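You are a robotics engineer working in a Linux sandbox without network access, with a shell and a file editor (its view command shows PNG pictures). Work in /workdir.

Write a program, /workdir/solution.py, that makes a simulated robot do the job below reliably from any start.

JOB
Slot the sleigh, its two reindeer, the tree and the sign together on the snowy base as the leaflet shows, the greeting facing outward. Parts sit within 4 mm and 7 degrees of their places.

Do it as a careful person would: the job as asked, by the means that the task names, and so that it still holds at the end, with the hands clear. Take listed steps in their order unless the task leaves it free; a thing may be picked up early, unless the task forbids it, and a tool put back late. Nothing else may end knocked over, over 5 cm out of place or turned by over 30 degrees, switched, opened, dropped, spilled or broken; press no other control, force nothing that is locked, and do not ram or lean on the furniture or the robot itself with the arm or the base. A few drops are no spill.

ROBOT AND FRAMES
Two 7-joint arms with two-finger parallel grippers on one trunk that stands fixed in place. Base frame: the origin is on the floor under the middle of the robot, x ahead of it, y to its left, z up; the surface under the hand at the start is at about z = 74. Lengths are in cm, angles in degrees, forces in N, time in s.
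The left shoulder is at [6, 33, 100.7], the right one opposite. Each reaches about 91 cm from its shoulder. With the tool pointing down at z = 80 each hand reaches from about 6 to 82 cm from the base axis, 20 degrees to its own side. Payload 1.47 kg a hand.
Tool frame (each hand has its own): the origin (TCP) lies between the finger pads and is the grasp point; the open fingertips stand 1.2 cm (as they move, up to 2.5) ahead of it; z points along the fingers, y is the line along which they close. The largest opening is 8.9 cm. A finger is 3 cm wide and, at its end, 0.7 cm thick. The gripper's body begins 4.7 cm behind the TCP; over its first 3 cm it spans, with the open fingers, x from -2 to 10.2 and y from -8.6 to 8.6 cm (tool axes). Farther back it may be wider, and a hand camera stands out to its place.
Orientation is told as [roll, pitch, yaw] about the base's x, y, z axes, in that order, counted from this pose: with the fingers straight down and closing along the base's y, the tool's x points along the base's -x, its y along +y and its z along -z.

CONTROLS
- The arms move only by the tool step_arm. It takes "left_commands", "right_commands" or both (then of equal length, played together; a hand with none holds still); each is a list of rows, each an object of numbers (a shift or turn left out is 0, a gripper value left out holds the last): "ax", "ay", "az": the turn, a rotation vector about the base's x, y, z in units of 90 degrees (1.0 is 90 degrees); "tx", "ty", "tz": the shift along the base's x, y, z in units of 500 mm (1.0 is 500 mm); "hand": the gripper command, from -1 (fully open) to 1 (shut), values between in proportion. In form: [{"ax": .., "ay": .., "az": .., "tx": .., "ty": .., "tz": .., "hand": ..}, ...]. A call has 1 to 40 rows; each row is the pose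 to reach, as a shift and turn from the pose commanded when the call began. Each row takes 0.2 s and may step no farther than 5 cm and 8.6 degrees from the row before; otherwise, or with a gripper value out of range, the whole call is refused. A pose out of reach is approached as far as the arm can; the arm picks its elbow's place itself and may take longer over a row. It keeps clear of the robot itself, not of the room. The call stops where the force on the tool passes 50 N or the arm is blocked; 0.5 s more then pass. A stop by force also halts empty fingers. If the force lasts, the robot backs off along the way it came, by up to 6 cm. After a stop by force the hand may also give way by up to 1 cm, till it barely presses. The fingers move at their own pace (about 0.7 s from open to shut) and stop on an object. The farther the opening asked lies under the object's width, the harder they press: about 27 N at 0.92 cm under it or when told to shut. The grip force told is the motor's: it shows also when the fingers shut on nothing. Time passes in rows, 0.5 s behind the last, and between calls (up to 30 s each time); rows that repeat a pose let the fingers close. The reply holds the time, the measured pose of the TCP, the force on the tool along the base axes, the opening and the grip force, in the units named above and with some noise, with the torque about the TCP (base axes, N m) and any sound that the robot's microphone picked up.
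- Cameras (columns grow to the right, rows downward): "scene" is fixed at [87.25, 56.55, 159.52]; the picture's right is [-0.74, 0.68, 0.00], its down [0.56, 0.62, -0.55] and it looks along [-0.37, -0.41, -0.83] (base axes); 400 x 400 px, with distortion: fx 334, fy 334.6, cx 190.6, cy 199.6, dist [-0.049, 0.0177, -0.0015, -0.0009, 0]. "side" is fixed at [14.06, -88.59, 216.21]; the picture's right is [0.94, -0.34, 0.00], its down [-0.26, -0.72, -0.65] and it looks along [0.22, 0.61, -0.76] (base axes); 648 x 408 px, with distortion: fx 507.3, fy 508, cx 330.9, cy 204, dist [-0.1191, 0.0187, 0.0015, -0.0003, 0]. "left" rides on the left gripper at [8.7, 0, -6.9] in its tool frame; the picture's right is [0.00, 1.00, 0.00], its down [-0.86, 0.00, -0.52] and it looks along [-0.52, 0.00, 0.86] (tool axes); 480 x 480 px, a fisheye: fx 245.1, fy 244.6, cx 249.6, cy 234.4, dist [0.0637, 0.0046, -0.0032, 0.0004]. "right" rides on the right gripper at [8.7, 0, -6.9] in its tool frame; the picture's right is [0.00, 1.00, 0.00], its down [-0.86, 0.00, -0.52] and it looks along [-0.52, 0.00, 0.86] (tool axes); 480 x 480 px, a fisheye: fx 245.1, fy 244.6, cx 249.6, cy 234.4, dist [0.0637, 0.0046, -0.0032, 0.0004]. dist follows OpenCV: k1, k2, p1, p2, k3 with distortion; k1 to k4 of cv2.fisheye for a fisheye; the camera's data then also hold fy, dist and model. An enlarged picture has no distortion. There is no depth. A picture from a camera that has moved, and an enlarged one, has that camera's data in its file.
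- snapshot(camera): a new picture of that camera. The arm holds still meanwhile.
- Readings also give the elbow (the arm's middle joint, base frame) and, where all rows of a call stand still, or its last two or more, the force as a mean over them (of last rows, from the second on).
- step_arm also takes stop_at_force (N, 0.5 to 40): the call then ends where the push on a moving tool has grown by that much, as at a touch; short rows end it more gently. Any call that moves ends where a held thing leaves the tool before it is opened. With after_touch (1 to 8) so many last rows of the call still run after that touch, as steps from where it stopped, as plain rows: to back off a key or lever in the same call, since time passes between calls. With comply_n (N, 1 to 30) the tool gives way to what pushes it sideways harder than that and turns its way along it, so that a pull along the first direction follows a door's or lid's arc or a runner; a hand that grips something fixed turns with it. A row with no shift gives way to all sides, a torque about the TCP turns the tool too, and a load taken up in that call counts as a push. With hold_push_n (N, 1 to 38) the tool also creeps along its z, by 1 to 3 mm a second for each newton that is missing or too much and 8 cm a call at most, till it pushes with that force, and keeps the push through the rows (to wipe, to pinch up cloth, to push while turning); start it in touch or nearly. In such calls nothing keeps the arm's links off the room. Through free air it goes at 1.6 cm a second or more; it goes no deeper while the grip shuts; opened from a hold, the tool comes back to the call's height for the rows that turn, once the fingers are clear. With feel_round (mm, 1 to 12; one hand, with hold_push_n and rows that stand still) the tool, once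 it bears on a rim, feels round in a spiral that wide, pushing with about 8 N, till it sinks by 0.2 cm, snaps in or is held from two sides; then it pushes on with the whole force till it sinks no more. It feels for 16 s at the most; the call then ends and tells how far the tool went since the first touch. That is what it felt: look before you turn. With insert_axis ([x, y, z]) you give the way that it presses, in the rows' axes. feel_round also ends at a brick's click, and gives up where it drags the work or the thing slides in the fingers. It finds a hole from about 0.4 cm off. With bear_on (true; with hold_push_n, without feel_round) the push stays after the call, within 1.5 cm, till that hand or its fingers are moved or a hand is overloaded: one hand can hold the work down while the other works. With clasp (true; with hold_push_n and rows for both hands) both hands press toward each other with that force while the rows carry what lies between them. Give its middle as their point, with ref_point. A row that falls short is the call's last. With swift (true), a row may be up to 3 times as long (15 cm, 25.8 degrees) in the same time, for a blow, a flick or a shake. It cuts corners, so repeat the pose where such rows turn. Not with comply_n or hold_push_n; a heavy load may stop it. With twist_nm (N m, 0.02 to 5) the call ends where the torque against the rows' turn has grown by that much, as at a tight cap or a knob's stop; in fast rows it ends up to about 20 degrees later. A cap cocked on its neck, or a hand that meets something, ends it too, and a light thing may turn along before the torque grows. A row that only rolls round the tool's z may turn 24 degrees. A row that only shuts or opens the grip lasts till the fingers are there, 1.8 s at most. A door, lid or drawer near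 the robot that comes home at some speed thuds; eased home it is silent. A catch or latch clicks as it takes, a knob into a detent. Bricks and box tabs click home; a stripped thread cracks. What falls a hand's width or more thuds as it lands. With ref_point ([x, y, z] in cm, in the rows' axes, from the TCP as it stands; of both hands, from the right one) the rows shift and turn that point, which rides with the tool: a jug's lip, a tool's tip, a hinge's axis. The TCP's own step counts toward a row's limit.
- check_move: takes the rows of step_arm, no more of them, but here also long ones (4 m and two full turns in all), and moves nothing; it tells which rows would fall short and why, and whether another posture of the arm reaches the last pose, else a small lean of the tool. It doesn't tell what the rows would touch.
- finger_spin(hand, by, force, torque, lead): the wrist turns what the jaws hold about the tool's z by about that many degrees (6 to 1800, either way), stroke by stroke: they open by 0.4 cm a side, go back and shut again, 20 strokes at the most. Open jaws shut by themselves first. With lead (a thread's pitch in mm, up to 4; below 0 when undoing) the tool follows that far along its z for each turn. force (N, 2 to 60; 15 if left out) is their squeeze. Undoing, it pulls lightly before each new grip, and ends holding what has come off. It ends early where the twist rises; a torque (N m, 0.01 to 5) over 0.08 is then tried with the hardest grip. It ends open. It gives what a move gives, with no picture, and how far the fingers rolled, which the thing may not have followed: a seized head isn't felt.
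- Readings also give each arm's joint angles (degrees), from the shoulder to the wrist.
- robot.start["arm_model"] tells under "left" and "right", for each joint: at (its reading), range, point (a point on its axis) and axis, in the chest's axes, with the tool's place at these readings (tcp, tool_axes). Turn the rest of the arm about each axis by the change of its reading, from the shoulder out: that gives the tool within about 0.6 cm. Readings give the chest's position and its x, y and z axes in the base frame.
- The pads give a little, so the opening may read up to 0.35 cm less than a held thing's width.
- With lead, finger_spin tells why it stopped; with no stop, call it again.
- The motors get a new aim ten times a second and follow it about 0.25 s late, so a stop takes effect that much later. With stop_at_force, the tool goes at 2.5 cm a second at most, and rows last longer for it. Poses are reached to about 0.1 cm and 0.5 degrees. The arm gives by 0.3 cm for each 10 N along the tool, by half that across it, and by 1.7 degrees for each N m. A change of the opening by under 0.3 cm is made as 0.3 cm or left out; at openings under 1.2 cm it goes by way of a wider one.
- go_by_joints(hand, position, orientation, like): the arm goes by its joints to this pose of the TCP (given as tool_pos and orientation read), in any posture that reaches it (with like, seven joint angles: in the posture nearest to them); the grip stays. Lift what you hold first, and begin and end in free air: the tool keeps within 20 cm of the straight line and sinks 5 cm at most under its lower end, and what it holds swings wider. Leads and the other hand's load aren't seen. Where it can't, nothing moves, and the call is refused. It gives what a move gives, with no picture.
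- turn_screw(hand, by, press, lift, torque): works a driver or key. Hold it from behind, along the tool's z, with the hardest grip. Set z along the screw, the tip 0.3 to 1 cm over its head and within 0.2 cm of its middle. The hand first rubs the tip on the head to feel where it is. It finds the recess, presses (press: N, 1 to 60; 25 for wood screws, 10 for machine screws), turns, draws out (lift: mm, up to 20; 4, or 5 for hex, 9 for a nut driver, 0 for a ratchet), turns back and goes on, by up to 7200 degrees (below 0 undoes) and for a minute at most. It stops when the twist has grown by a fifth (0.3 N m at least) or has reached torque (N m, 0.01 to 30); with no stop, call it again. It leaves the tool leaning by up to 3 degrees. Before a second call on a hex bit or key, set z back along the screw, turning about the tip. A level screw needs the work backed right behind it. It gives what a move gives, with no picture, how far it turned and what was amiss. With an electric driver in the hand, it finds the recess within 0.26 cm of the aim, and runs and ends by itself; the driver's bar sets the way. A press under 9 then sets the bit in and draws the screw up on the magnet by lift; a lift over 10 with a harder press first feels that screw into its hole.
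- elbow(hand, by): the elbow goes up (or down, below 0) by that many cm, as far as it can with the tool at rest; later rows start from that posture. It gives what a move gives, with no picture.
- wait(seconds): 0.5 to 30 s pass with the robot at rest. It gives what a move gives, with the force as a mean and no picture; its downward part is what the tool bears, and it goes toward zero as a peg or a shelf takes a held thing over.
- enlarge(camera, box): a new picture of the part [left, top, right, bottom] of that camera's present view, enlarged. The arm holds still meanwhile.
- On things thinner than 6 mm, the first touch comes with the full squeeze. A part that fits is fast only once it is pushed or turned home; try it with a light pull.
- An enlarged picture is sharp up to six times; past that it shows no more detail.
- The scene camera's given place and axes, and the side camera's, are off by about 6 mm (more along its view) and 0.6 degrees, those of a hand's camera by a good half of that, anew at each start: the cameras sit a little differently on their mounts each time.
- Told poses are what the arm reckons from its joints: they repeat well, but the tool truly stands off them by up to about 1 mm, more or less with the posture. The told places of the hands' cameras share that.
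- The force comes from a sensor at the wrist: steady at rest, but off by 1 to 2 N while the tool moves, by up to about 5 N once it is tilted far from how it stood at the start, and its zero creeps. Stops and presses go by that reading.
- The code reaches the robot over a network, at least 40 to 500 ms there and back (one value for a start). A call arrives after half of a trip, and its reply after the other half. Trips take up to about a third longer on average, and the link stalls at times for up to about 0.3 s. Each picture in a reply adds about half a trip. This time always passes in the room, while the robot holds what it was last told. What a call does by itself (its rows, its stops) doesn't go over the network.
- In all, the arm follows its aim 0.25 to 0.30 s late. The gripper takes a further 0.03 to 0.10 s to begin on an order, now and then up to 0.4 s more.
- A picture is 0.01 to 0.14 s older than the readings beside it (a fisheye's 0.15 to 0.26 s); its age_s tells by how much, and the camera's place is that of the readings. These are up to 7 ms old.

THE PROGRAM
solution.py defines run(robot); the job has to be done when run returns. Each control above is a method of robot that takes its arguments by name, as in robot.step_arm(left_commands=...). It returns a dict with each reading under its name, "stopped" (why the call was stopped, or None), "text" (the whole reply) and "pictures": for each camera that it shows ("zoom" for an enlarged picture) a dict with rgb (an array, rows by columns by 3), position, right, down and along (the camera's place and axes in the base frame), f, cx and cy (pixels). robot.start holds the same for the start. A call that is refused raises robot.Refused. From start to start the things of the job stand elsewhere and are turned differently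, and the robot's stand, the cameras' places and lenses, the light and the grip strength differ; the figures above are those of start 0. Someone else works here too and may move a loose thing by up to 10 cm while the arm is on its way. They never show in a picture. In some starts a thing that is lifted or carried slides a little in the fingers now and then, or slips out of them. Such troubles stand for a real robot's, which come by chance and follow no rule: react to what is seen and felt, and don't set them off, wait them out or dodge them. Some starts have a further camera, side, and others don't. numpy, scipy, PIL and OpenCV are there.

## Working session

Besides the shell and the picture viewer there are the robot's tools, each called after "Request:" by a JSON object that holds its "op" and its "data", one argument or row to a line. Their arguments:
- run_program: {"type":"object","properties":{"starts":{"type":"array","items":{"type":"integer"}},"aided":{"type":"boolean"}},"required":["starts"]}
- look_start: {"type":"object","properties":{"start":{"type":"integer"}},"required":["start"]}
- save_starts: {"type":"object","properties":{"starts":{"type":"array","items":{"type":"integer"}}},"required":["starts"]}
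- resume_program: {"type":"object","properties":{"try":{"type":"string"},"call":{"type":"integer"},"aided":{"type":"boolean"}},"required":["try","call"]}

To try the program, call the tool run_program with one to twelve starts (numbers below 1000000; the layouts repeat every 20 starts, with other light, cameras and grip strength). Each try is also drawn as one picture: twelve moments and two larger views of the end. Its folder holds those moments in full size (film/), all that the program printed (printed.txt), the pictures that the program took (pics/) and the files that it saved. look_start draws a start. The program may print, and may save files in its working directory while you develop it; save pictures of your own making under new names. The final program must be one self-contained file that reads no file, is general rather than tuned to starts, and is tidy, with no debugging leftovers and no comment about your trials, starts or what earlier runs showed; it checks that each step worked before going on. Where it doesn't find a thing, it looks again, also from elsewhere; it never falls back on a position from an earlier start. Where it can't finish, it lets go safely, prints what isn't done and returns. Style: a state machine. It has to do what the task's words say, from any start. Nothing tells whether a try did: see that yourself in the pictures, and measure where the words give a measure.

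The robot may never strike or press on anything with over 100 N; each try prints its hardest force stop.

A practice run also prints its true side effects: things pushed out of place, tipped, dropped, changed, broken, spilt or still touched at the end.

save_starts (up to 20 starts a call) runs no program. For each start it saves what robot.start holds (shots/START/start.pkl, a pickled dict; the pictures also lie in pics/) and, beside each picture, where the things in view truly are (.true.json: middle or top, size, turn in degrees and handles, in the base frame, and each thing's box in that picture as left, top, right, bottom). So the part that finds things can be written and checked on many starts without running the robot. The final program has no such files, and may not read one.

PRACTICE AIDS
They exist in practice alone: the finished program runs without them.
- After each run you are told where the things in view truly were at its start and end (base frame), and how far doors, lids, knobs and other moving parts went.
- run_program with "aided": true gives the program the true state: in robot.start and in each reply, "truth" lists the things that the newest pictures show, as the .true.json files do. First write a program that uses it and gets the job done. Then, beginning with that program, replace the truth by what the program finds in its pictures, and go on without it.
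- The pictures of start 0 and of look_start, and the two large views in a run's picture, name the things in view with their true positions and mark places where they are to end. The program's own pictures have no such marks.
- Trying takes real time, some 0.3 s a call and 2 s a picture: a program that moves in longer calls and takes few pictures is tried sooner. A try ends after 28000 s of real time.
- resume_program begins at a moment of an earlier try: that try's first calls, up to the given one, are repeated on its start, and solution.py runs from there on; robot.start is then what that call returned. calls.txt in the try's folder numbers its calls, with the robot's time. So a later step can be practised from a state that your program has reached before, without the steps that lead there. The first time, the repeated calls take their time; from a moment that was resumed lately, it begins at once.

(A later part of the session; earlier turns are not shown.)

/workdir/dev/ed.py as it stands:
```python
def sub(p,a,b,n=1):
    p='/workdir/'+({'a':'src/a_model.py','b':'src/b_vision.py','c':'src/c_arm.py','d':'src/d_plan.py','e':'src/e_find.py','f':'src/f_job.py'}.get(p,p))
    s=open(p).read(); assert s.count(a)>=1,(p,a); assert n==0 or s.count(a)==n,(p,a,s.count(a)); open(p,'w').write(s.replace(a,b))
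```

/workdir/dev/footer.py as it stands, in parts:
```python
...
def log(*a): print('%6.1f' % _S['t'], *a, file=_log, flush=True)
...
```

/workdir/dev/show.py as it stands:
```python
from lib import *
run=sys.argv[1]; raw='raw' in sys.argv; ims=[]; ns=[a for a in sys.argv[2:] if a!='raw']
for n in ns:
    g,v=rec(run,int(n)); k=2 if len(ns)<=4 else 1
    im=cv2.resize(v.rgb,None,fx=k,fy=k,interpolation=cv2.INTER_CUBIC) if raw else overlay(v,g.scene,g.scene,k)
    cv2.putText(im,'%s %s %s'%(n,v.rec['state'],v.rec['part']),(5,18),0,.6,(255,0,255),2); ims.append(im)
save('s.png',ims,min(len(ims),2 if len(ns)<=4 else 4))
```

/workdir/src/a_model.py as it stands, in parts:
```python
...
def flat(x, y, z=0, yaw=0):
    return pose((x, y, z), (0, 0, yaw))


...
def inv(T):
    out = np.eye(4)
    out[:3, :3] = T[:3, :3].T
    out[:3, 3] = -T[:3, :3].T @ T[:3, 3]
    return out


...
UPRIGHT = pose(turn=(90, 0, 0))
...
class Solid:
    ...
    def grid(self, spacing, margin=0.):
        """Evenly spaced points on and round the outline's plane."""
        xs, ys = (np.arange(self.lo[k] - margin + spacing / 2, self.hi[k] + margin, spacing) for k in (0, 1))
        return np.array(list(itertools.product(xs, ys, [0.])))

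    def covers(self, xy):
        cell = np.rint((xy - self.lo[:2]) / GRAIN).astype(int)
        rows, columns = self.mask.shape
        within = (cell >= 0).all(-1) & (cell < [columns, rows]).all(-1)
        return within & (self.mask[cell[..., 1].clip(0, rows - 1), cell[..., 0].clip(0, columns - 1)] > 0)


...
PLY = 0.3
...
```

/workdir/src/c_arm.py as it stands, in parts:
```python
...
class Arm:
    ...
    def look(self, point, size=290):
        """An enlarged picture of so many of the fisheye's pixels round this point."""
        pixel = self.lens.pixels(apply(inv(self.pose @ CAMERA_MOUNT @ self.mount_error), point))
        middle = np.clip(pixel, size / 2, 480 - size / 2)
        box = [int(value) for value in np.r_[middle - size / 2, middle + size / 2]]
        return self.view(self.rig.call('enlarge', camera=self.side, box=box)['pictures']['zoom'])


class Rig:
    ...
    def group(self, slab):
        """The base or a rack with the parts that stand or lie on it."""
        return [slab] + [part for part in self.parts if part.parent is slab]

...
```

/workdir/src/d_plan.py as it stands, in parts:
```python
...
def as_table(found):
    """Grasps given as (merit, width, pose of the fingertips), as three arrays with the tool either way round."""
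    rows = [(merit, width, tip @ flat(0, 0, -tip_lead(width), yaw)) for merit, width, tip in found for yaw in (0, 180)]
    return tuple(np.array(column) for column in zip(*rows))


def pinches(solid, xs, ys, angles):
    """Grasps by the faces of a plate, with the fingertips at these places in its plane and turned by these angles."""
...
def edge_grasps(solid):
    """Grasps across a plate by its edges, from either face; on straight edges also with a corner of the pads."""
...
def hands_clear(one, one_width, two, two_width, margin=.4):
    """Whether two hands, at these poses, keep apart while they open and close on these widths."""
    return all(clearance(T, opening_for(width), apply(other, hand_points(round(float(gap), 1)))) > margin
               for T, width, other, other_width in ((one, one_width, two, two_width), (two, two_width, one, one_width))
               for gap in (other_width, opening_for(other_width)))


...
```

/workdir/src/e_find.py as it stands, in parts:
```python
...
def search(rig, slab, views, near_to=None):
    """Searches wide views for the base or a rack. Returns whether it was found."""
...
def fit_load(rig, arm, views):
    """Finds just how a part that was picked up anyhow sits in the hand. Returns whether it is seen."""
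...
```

View /workdir/tmp/s.png

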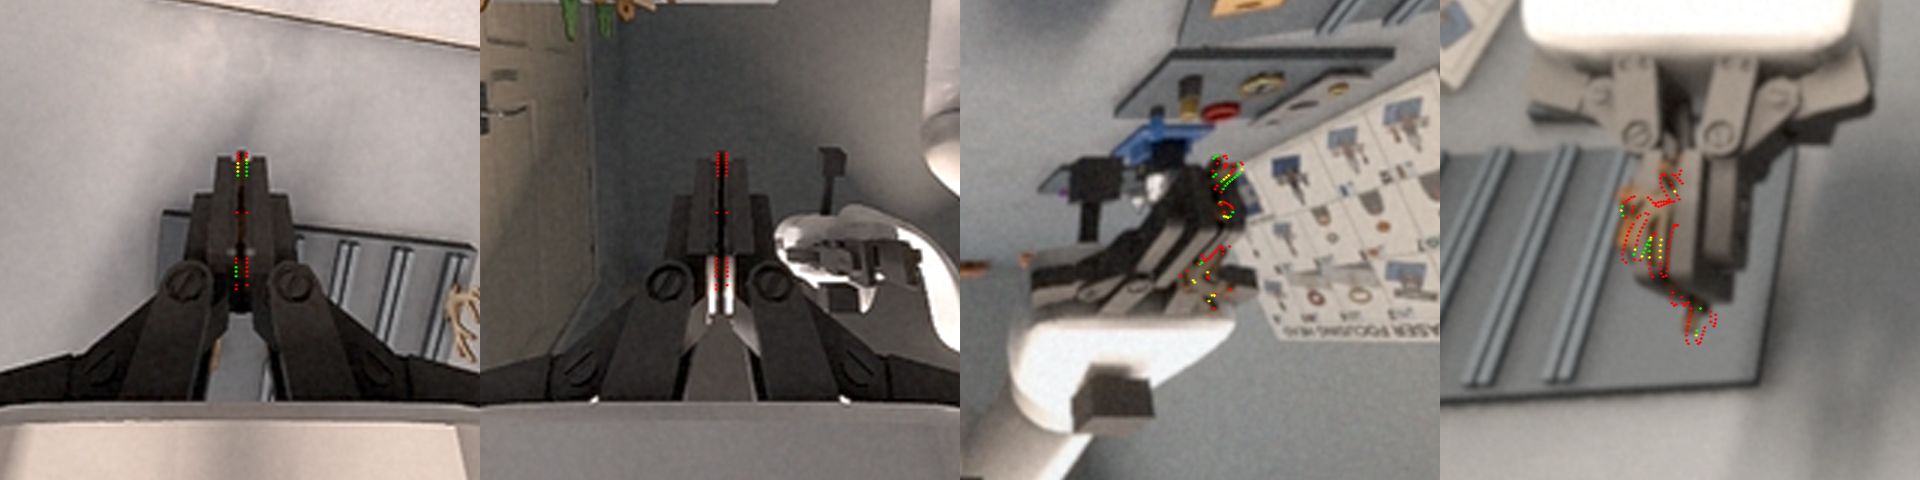

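```bash
cd /workdir/dev; export PYTHONDONTWRITEBYTECODE=1; python - <<'E'
from ed import sub
sub('d','''    """Grasps by the faces of a plate, with the fingertips at these places in its plane and turned by these angles."""
''','''    """Grasps by the faces of a plate, with the fingertips at these places in its plane and turned by these angles.

    Each comes as its merit, the share of the plate that the pads cover, and the pose of the fingertips.
    """
''')
sub('d','''    for x, y, angle in itertools.product(xs, ys, angles):
        tip = flat(x, y, 0, angle) @ UPRIGHT
''','''    whole = solid.covers(solid.grid(.2)[:, :2]).sum()
    for x, y, angle in itertools.product(xs, ys, angles):
        tip = flat(x, y, 0, angle) @ UPRIGHT
''')
sub('d','''            yield radius * min(len(touching) / 80, 1) ** .5 - .1 * abs(middle[0]) - .05 * abs(x), PLY, tip
''','''            yield radius * min(len(touching) / 80, 1) ** .5 - .1 * abs(middle[0]) - .05 * abs(x), len(touching) / whole, tip
''')
sub('d','''    return as_table([(merit - .015 * abs(angle), width, UPRIGHT @ tip) for angle in (0, -15, 15, -28, 28)
                     for merit, width, tip in pinches(''','''    return as_table([(merit - .015 * abs(angle), PLY, UPRIGHT @ tip) for angle in (0, -15, 15, -28, 28)
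                     for merit, _, tip in pinches(''')
sub('d','''    found = itertools.chain(edge_grasps(solid), pinches(solid, xs, ys, range(0, 360, 20)))
    return as_table([(merit, width, frame @ tip) for merit, width, tip in found])
''','''    found = [(min(merit, .6) + .6 - covered, PLY, tip) for merit, covered, tip in pinches(solid, xs, ys, range(0, 360, 20))]
    return as_table([(merit, width, frame @ tip) for merit, width, tip in [*found, *edge_grasps(solid)]])
''')
sub('f','''        if not fit_load(rig, giver, views):
            return self.back_away
''','''        if not (fit_load(rig, giver, views) or pinched):
            return self.back_away
''')
sub('f','''        taker = plan.arm
        views =''','''        taker, pinched = plan.arm, self.plan.width == PLY
        views =''')
sub('f','''        if not (fit_load(rig, giver, views + [taker.look(part.centre, 260)])
                and hands_clear(inv(part.local), self.plan.width, plan.grasp, plan.width, .1)):
            return self.back_away
''','''        known = fit_load(rig, giver, views + [taker.look(part.centre, 260)]) or pinched
        if not (known and hands_clear(inv(part.local), self.plan.width, plan.grasp, plan.width, .1)):
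            return self.back_away
''')
E
grep -n "body" ../runs/025_start50/log.txt | grep "sits_right" | sed -e 's/sp \[[^]]*\]//' -e 's/sup \[.*//' | cut -c1-130 | head -12; awk '/INSPECT/{f=1} f' ../runs/025_start50/log.txt | sed -e 's/ j \[[^]]*\]//' -e 's/sp \[[^]]*\]//' -e 's/sup \[.*//' | awk '/GRIP/{g=1} g' | grep -v "side_view\|TRUE" | head -48 | cut -c1-175
```

```text
651: 638.4    fit sits_right [116, 117] body x [-0.03 -0.01  0.02 -0.07 -0.61  0.08]  share 0.99 500 
693: 686.5    fit sits_right [124, 125] body x [ 0.    0.03  0.   -0.06 -0.47  0.21]  share 0.98 516 
1198:1324.2    fit sits_right [190, 191] body x [ 0.26  0.01  0.13 -0.43  3.74  0.43]  share 0.89 329 
1621:1857.2    fit sits_right [258, 259, 260, 261] body x [ 0.22 -0.03  0.04  0.14  3.67  0.28]  share 0.88 503 
1622:1857.2    fit sits_right [258, 259, 260, 261] body x [ 0.23 -0.05  0.03 -0.64  3.77  0.01]  share 0.86 411 
1844:2097.2    fit sits_right [289, 290] body x [ 0.02 -0.02  0.23 -0.72  2.93 -0.35]  share 0.19 454 
1845:2097.2    fit sits_right [289, 290] body x [-0.15 -0.14  0.69 -0.56 -0.29 -0.67]  share 0.18 459 
2871:3455.8    fit sits_right [454, 455, 456, 457] body x [-0.04 -0.02  0.01 -0.47 -0.88  0.24]  share 0.96 508 
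1904.4 GRIP ('antlers', 13) #795
1906.0    right 5  [ 34.46 -11.7   89.95] tilt 7 r94 w 1.28 F [ 0.2  0.3 -0.6]  
1909.4    right 14 {'stop_at_force': 5} [ 34.82 -11.45  86.09] tilt 7 r94 w 1.28 F [ 0.2  0.4 -0.7]  
1910.4    right 1  [ 34.82 -11.45  86.09] tilt 7 r94 w 0.29 F [ 0.3  0.3 -0.6]  
1912.0    right 5  [ 34.7  -11.53  87.68] tilt 7 r94 w 0.29 F [ 0.2  0.5 -0.4]  
1912.0 CARRY ('antlers', 13) #799
1914.2    right 8  [33.23 -4.99 93.31] tilt 0 r102 w 0.29 F [ 0.3  0.1 -0.5]  
1917.7    left 14  [ 48.86  13.53 109.82] tilt 33 r68 w 8.88 F [-0.7 -0.3  1. ]  
1917.7    fit refit [266] base x [ 0.01 -0.02  0.01 -0.12]  share 0.79 923 
1917.7    fit fit_slip [267] antlers x [-0.16  0.01 -3.06]  share 0.40 146 
1917.7    fit fit_slip [267] antlers x [-0.16  0.   -2.93]  share 0.40 145 
1917.7 AIM ('antlers', 13) #803
1920.1    right 5  [33.3  -5.   88.86] tilt 0 r102 w 0.29 F [-0.1  0.2 -0.1] err [ 0.1  0.3 25.6] [-0.2  0.  -0.3] 
1920.1    fit refit [268] base x [ 0.04 -0.    0.04  0.04]  share 0.76 787 
1920.1    fit fit_slip [269] antlers x [-0.16 -0.05 -1.48]  share 0.45 141 
1920.1    fit fit_slip [269] antlers x [-0.17 -0.06 -1.49]  share 0.43 140 
1920.1    fit aim [268] antlers x [-0.08  0.05 -0.05]  share 0.47 103 
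1920.1    fit aim [268, 269] body x [0.26 0.27]  share 0.51 465 
1920.1 INSERT ('antlers', 13) #806
1923.4    right 19 {'stop_at_force': 6} [33.12 -5.06 88.12] tilt 0 r102 w 0.29 F [-0.5  0.   1.9] err [-0.3 -1.8 17.8] [-0.1  0.  -0.3] ['stopped in row 10 (right hand): FORCE
1923.4 GAUGE ('antlers', 13) #807
1923.4    fit fit_slip [270] antlers x [-0.13 -0.08 -1.06]  share 0.46 136 
1923.4    fit fit_slip [270] antlers x [-0.13 -0.08 -1.01]  share 0.46 136 
1923.4 FEEL ('antlers', 13) #808
1941.0    right 2 {'feel_round': 3} [33.   -5.2  87.85] tilt 0 r101 w 0.29 F [-1.4 -1.1  7.8] err [ 0.2 -3.5 15.1] [0.  0.  0.8] ['the right tool went since the first touch: [
1941.0 INSERT ('antlers', 13) #809
1942.9    right 14 {'stop_at_force': 6} [32.91 -5.25 87.92] tilt 0 r102 w 0.29 F [-1.2 -0.4  4.6] err [-0.5 -2.7 15.8] [ 0.1  0.1 -0.6] ['stopped in row 6 (right hand): FORCE;
1942.9 GAUGE ('antlers', 13) #810
1942.9    fit fit_slip [271] antlers x [-0.13 -0.19 -0.98]  share 0.49 131 
1942.9    fit fit_slip [271] antlers x [-0.14 -0.2  -0.99]  share 0.48 132 
1942.9 FEEL ('antlers', 13) #811
1960.1    right 2 {'feel_round': 3} [32.85 -5.31 87.79] tilt 0 r102 w 0.29 F [-1.8 -0.9  7.7] err [-0.2 -3.4 14.5] [0.2 0.  0. ] ['the right tool went since the first touch: [
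1960.1 INSERT ('antlers', 13) #812
1961.6    right 12 {'stop_at_force': 6} [32.83 -5.29 87.87] tilt 0 r102 w 0.29 F [-1.6 -0.6  4.9] err [-0.5 -4.  15.4] [-0.5  0.  -0.5] ['stopped in row 5 (right hand): FORCE;
1961.6 GAUGE ('antlers', 13) #813
1961.6    fit fit_slip [272] antlers x [-0.14 -0.19 -0.65]  share 0.44 130 
1961.6    fit fit_slip [272] antlers x [-0.13 -0.2  -0.55]  share 0.46 129 
1961.6 FEEL ('antlers', 13) #814
1978.9    right 2 {'feel_round': 5} [32.98 -4.77 87.87] tilt 0 r102 w 0.29 F [-1.8 -1.5  8.1] err [-4.1  0.3 15.4] [-0.3  0.1 -0.3] ['the right tool went since the first touch
1978.9 INSERT ('antlers', 13) #815
1980.7    right 13 {'stop_at_force': 6} [32.94 -5.27 87.9 ] tilt 0 r102 w 0.29 F [-1.1 -0.6  4.8] err [ 0.1 -2.6 15.6] [ 0.  -0.2 -0.3] ['stopped in row 6 (right hand): FORCE;
1980.7 GAUGE ('antlers', 13) #816
1980.7    fit fit_slip [273] antlers x [-0.12 -0.24 -0.81]  share 0.48 128 
1980.7    fit fit_slip [273] antlers x [-0.12 -0.24 -0.79]  share 0.46 129 
1980.7 FEEL ('antlers', 13) #817
1980.7 LIFT ('antlers', 13) #817
1982.7    right 5  [32.89 -5.29 89.77] tilt 0 r102 w 0.29 F [-0.1  0.  -0.5]  
1982.7 CARRY ('antlers', 13) #818
```

```bash
cd /workdir/dev; export PYTHONDONTWRITEBYTECODE=1; sed -n 1135,1200p ../runs/025_start50/log.txt | sed -e 's/ j \[[^]]*\]//' -e 's/sp \[[^]]*\]//' -e 's/sup \[.*//' | awk '/DRAW_BASE/{f=1} f' | cut -c1-150; python show.py 025_start50 186 189 191 259
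```

```text
1284.5 DRAW_BASE ('short tree', 15) #548
1303.2    left 14  [46.33  7.45 91.06] tilt 0 r-24 w 1.28 F [-0.3  0.  -0.2]  
1303.2    fit refit [187] base x [ 0.05  0.01 -0.03 -0.05]  share 0.92 765 
1305.5    left 7  [50.11  9.88 85.99] tilt 0 r-29 w 1.28 F [-0.4  0.   0. ]  
1308.9    left 14 {'stop_at_force': 5} [50.1   9.86 82.01] tilt 0 r-29 w 1.28 F [-0.2 -0.3 -0.2]  
1309.9    left 1  [50.1   9.85 82.01] tilt 0 r-29 w 0.29 F [-0.4 -0.3  0.1]  
1316.1    left 28 {'stop_at_force': 20} [45.77 -0.31 82.11] tilt 0 r-16 w 0.29 F [1.4 4.  0.8]  
1319.0    right 11  [ 33.68 -21.23 105.56] tilt 34 r109 w 8.88 F [-0.3 -0.1 -0.8]  
1319.0    fit refit [188] base x [-0.17 -0.15  0.04  0.15]  share 0.48 857 
1319.0    fit refit [188] base x [-0.18 -0.15  0.04  0.18]  share 0.51 850 
1319.0    fit refit [188] base x [-0.2  -0.13  0.07 -0.07]  share 0.99 150 
1319.0    cpu 11 s
1319.0 slabs [array([  48.05,    0.99,   75.62, -147.1 ]), array([  60.86,   44.19,   75.33, -111.66]), array([ 62.51, -24.99,  75.29, -85.51])] 24.75
1319.0 GAUGE ('dashboard', 6) #556
1319.0    fit side_view [189] base x [-0.01  0.11  0.04 -0.19 -0.13  0.26]  share 0.52 680 
1319.0    TRUE dashboard [-0.  -0.   0.1] [45.9, -0.5, 80.7] -57.0 91 [78.7, 82.6] model 78.6 82.6
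1319.0 RELEASE ('dashboard', 6) #557
1321.4    left 1  [45.76 -0.33 82.09] tilt 0 r-16 w 1.28 F [-0.1  0.  -0.2]  
1324.2    left 11  [39.7  -4.38 91.11] tilt 0 r-9 w 1.28 F [-0.1  0.2 -0.2]  
1324.2 CHECK ('dashboard', 6) #559
1324.2    fit refit [190] base x [ 0.06  0.01 -0.08 -0.07]  share 0.80 885 
1324.2    fit side_view [191] base x [-0.03  0.12 -0.04 -0.13 -0.17  0.57]  share 0.68 819 
1324.2    fit sits_right [190, 191] dashboard x [ 0.    0.02 -0.09  1.53  0.49 -0.44]  share 0.80 316 
1324.2    fit knocked_off [190, 191] base x [-0.  0.]  share 0.74 1707 
1324.2    fit sits_right [190, 191] body x [ 0.26  0.01  0.13 -0.43  3.74  0.43]  share 0.89 329 
1324.2    TRUE dashboard [-0.   0.   0.1] [46.0, -0.3, 80.6] -57.0 90 [78.6, 82.6] model 78.5 82.5
1324.2 CHOOSE ('dashboard', 6) #561
```

View /workdir/tmp/s.png

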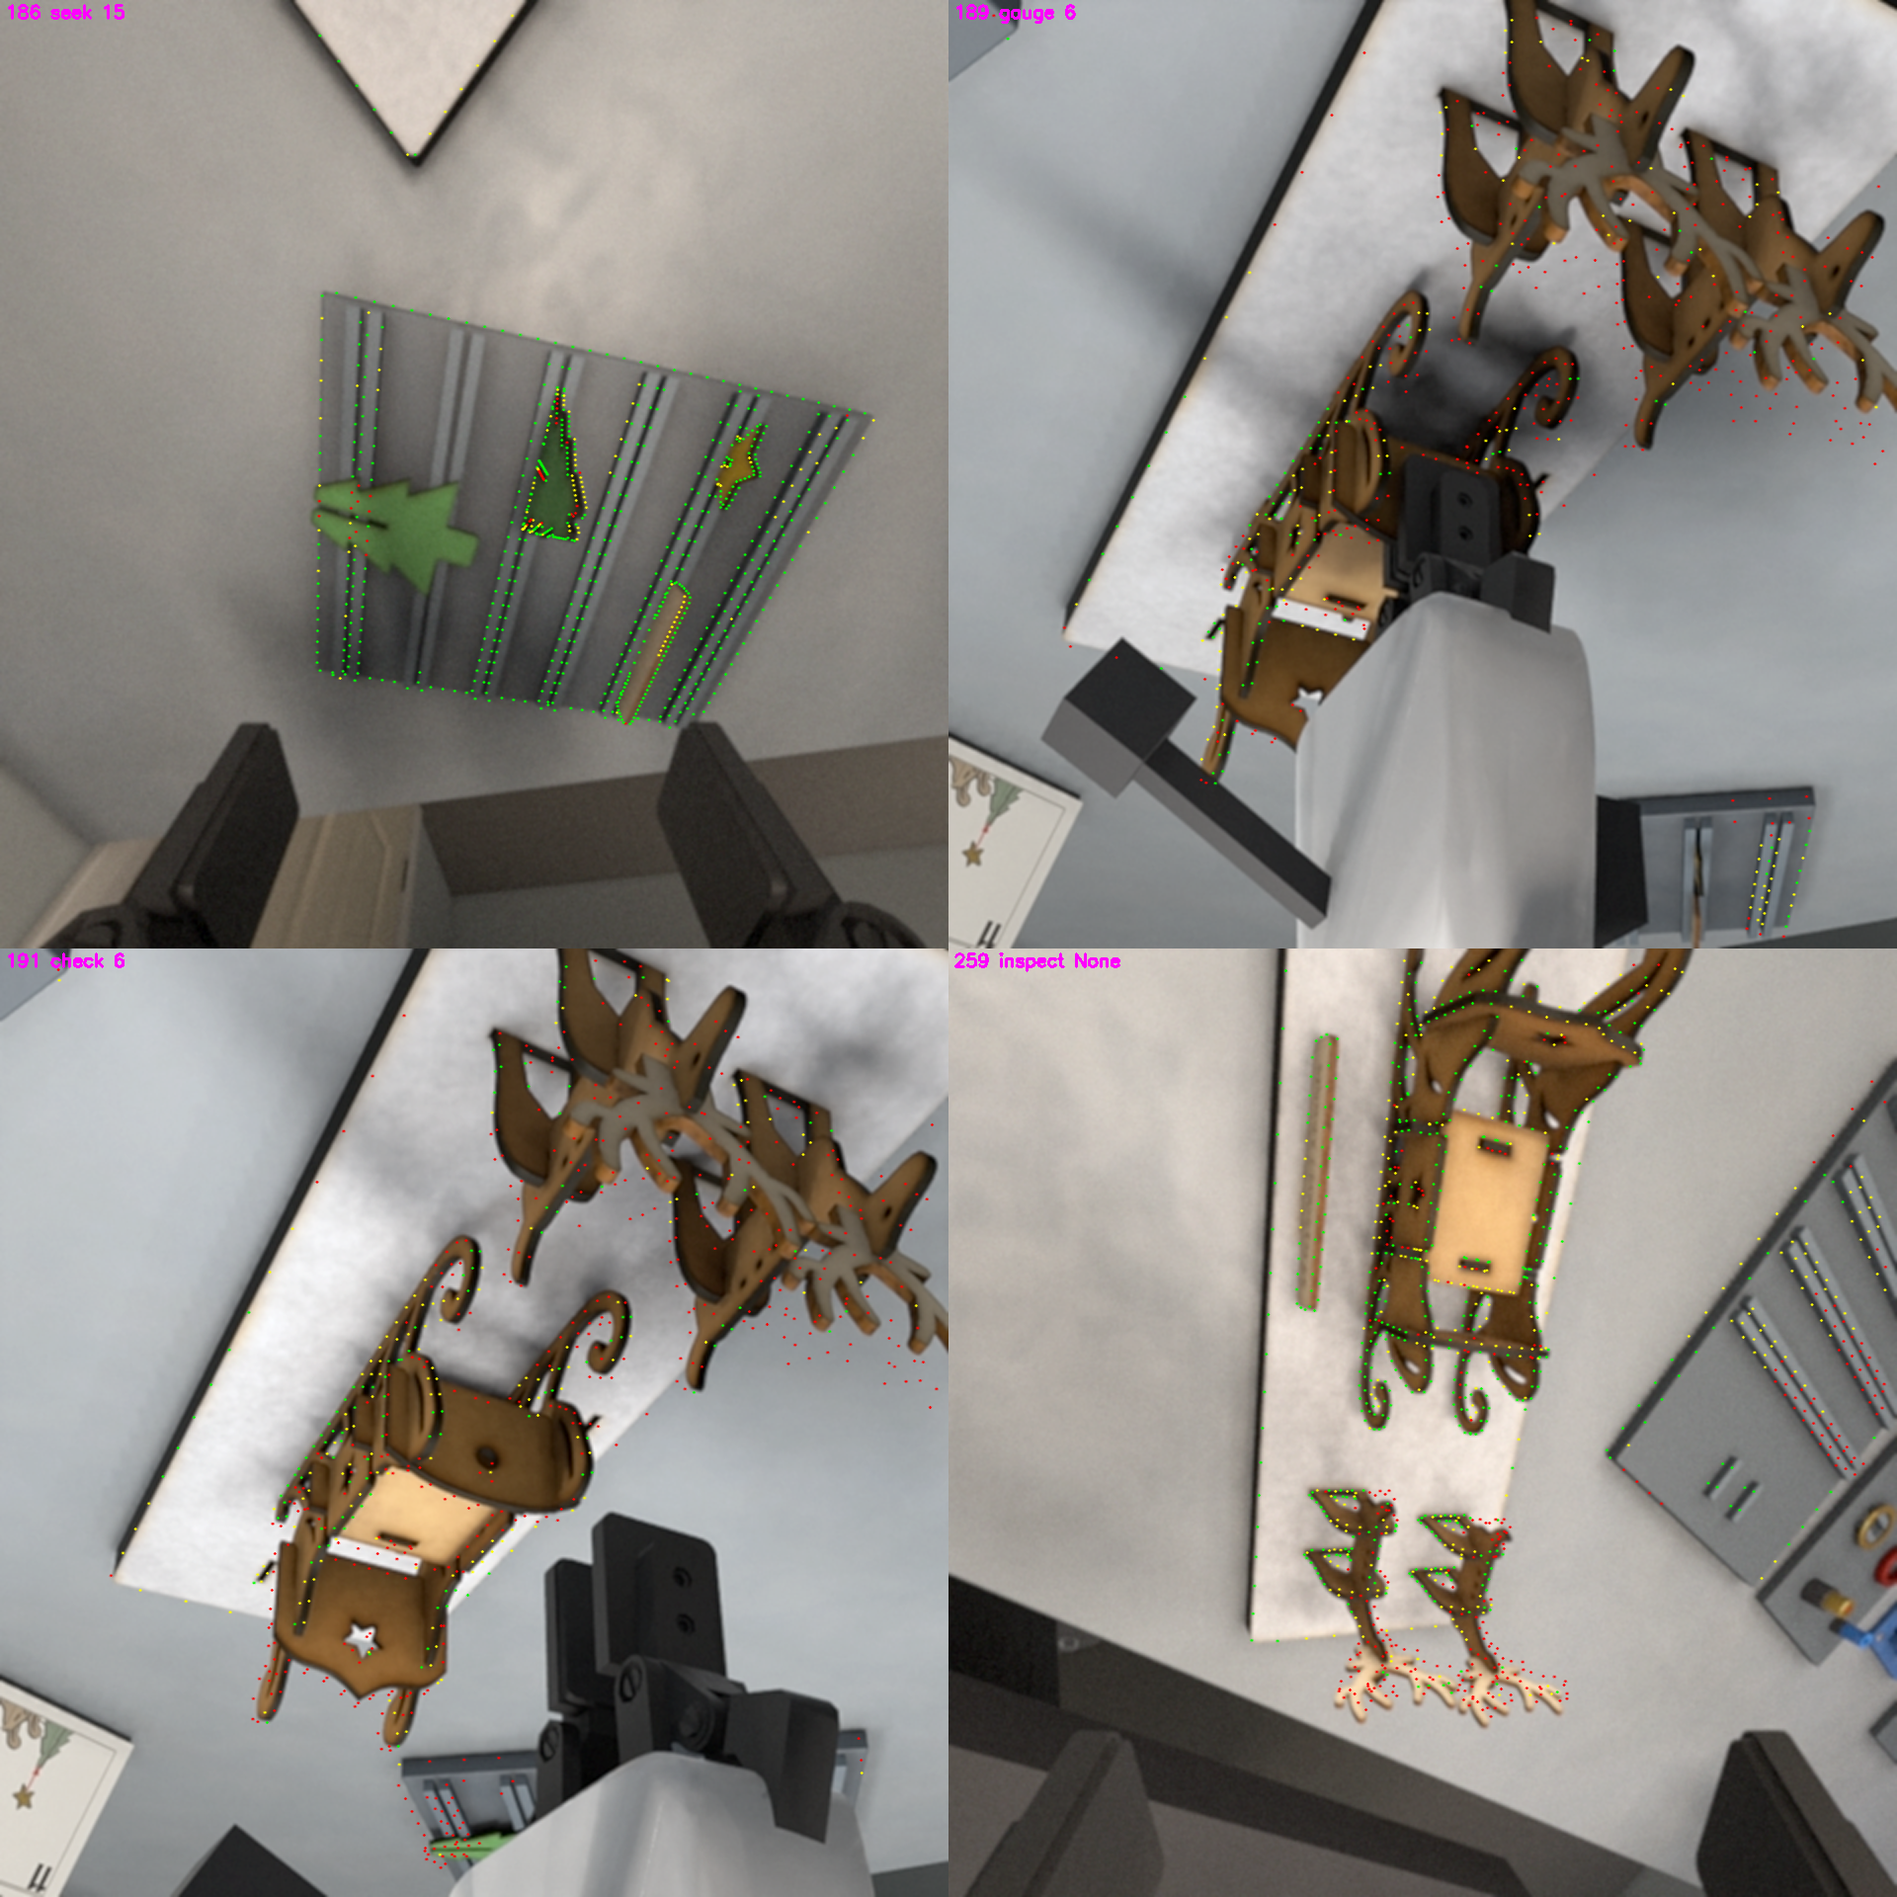

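```bash
cd /workdir/dev; export PYTHONDONTWRITEBYTECODE=1; python - <<'E'
import glob,re,os,numpy as np
np.set_printoptions(precision=2,suppress=True,linewidth=200)
R={}
for d in sorted(glob.glob('/workdir/runs/02*')):
    f=d+'/log.txt'
    if not os.path.exists(f) or d.endswith('025_start50'): continue
    st=None
    for l in open(f):
        m=re.match(r'\s*[\d.]+ ([A-Z_]+) ',l)
        if m and m.group(1)!='TRUE': st=m.group(1)
        m=re.search(r'fit sits_right \[.*?\] ([a-z ]+) x \[(.*?)\].*share ([\d.]+)',l)
        if m and float(m.group(3))>.6 and st in('CHECK','INSPECT'):
            x=np.array(m.group(2).split(),float); R.setdefault((m.group(1),st),[]).append([np.linalg.norm(x[:3]),np.linalg.norm(x[3:]),x[4]])
for k in sorted(R):
    a=np.array(R[k]); print(k,len(a),'shift',np.sort(a[:,0])[[len(a)//2,-3,-2,-1]],'angle',np.sort(a[:,1])[[len(a)//2,-3,-2,-1]],'pitch',a[:,2].min(),a[:,2].max())
E
```

```text
('antlers', 'CHECK') 35 shift [0.04 0.18 0.18 0.18] angle [0.52 1.85 2.13 2.15] pitch -0.32 0.67
('antlers', 'INSPECT') 32 shift [0.04 0.32 0.35 0.37] angle [0.48 2.53 2.81 2.82] pitch -0.22 0.58
('backrest', 'CHECK') 16 shift [0.07 0.08 0.08 0.1 ] angle [0.48 0.73 0.83 0.89] pitch -0.24 0.46
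('backrest', 'INSPECT') 18 shift [0.05 0.07 0.09 0.1 ] angle [0.48 0.62 0.79 0.88] pitch -0.82 0.59
('bearer', 'CHECK') 32 shift [0.03 0.06 0.06 0.07] angle [1.09 1.56 1.74 2.31] pitch -0.74 0.68
('bearer', 'INSPECT') 36 shift [0.04 0.14 0.16 0.17] angle [1.08 1.91 2.01 2.03] pitch -1.22 0.6
('body', 'CHECK') 34 shift [0.02 0.05 0.05 0.09] angle [0.59 1.3  1.3  1.43] pitch -0.91 -0.29
('body', 'INSPECT') 38 shift [0.03 0.22 0.24 0.25] angle [0.65 2.   2.46 2.55] pitch -0.84 2.4
('dashboard', 'CHECK') 17 shift [0.04 0.11 0.15 0.15] angle [1.32 2.4  2.51 3.26] pitch -0.79 1.1
('dashboard', 'INSPECT') 18 shift [0.05 0.07 0.08 0.08] angle [0.79 1.47 1.68 1.89] pitch -0.55 0.85
('leg', 'CHECK') 67 shift [0.03 0.09 0.1  0.12] angle [0.98 2.23 2.32 2.77] pitch -0.51 0.55
('leg', 'INSPECT') 76 shift [0.03 0.11 0.13 0.13] angle [0.77 2.52 2.55 2.55] pitch -1.15 1.8
('seat', 'CHECK') 16 shift [0.06 0.1  0.1  0.17] angle [0.75 0.89 1.   1.28] pitch -0.45 0.48
('seat', 'INSPECT') 18 shift [0.08 0.11 0.13 0.15] angle [1.85 4.38 4.57 4.6 ] pitch -1.79 1.3
('short tree', 'CHECK') 17 shift [0.02 0.04 0.06 0.16] angle [0.46 0.56 1.85 2.77] pitch -0.22 0.18
('short tree', 'INSPECT') 19 shift [0.08 0.1  0.14 0.17] angle [0.55 0.96 1.27 1.56] pitch -0.42 0.62
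('sign', 'CHECK') 16 shift [0.05 0.06 0.07 0.07] angle [0.44 0.62 1.32 1.34] pitch -0.29 1.13
('sign', 'INSPECT') 18 shift [0.05 0.07 0.07 0.07] angle [0.75 1.48 1.66 2.09] pitch -0.22 0.19
('star', 'CHECK') 17 shift [0.03 0.04 0.04 0.04] angle [0.5  0.73 0.79 1.02] pitch -0.5 0.2
('star', 'INSPECT') 19 shift [0.06 0.08 0.09 0.11] angle [0.86 1.59 2.02 2.24] pitch -1.74 1.73
('tall tree', 'CHECK') 17 shift [0.02 0.03 0.04 0.06] angle [0.5  0.97 0.99 1.22] pitch -0.41 0.43
('tall tree', 'INSPECT') 19 shift [0.04 0.08 0.09 0.11] angle [0.41 0.81 0.81 1.03] pitch -0.34 0.8
('wall', 'CHECK') 48 shift [0.01 0.04 0.04 0.14] angle [0.24 0.84 1.03 2.43] pitch -0.04 0.15
('wall', 'INSPECT') 37 shift [0.01 0.02 0.03 0.03] angle [0.14 0.2  0.2  0.24] pitch -0.04 0.19
```

```bash
cd /workdir; ls; wc -l src/*; cat build.sh; ls dev; ls -d runs/* 2>/dev/null | tail -20
```

```text
build.sh
dev
old
pics
runs
shots
solution.py
src
start0
tmp
   418 src/a_model.py
   462 src/b_vision.py
   351 src/c_arm.py
   413 src/d_plan.py
   265 src/e_find.py
   599 src/f_job.py
  2508 total
#!/bin/bash
# ./build.sh: clean;  ./build.sh dev [extra.py ...]: with logging
cd /workdir
python - "$@" <<'Q'
import glob,sys
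s='\n\n'.join(open(f).read().rstrip('\n')+'\n' for f in sorted(glob.glob('src/[a-z]_*.py')))
if len(sys.argv)>1:
    s+=open('dev/footer.py').read()
    for f in sys.argv[2:]: s+='\n'+open(f).read()
    s+='\n_wrap_all()\n'
open('solution.py','w').write(s); compile(s,'solution.py','exec')
Q
ba0.py
ba1.py
ba2.py
ba3.py
base0.py
base1.py
c1.py
c2.py
chk1.py
d5.py
e1.py
e2.py
e3.py
e4.py
ed.py
footer.py
g1.py
g2.py
h_cand.py
h_drop.py
h_exp.py
h_move.py
h_state.py
h_x.py
ins.py
ins.sh
kin0.py
l0.py
l1.py
l2.py
l3.py
l4.py
l5.py
lf0.py
lf1.py
lf2.py
lib.py
loc.py
loc2.py
look1.py
mc.py
mc2.py
mc3.py
mc4.py
mkstate.py
o2.py
o3.py
outl.py
p1.py
p2.py
p3.py
q1.py
q10.py
q11.py
q2.py
q3.py
q4.py
q5.py
q6.py
q7.py
q8.py
q9.py
raw.py
reach1.py
s1.py
show.py
stitch.py
sum.py
t1.py
t2.py
t3.py
t4.py
t5.py
t6.py
t7.py
t8.py
t9.py
v2.py
vis0.py
wallo.py
x1.py
x2.py
x3.py
x4.py
z1.py
runs/019_start8
runs/020_start34
runs/020_start35
runs/020_start36
runs/020_start37
runs/021_start38
runs/021_start39
runs/022_start41
runs/022_start42
runs/022_start44
runs/022_start47
runs/023_start41
runs/024_start41
runs/024_start49
runs/024_start52
runs/024_start53
runs/025_start45
runs/025_start46
runs/025_start48
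runs/025_start50
```

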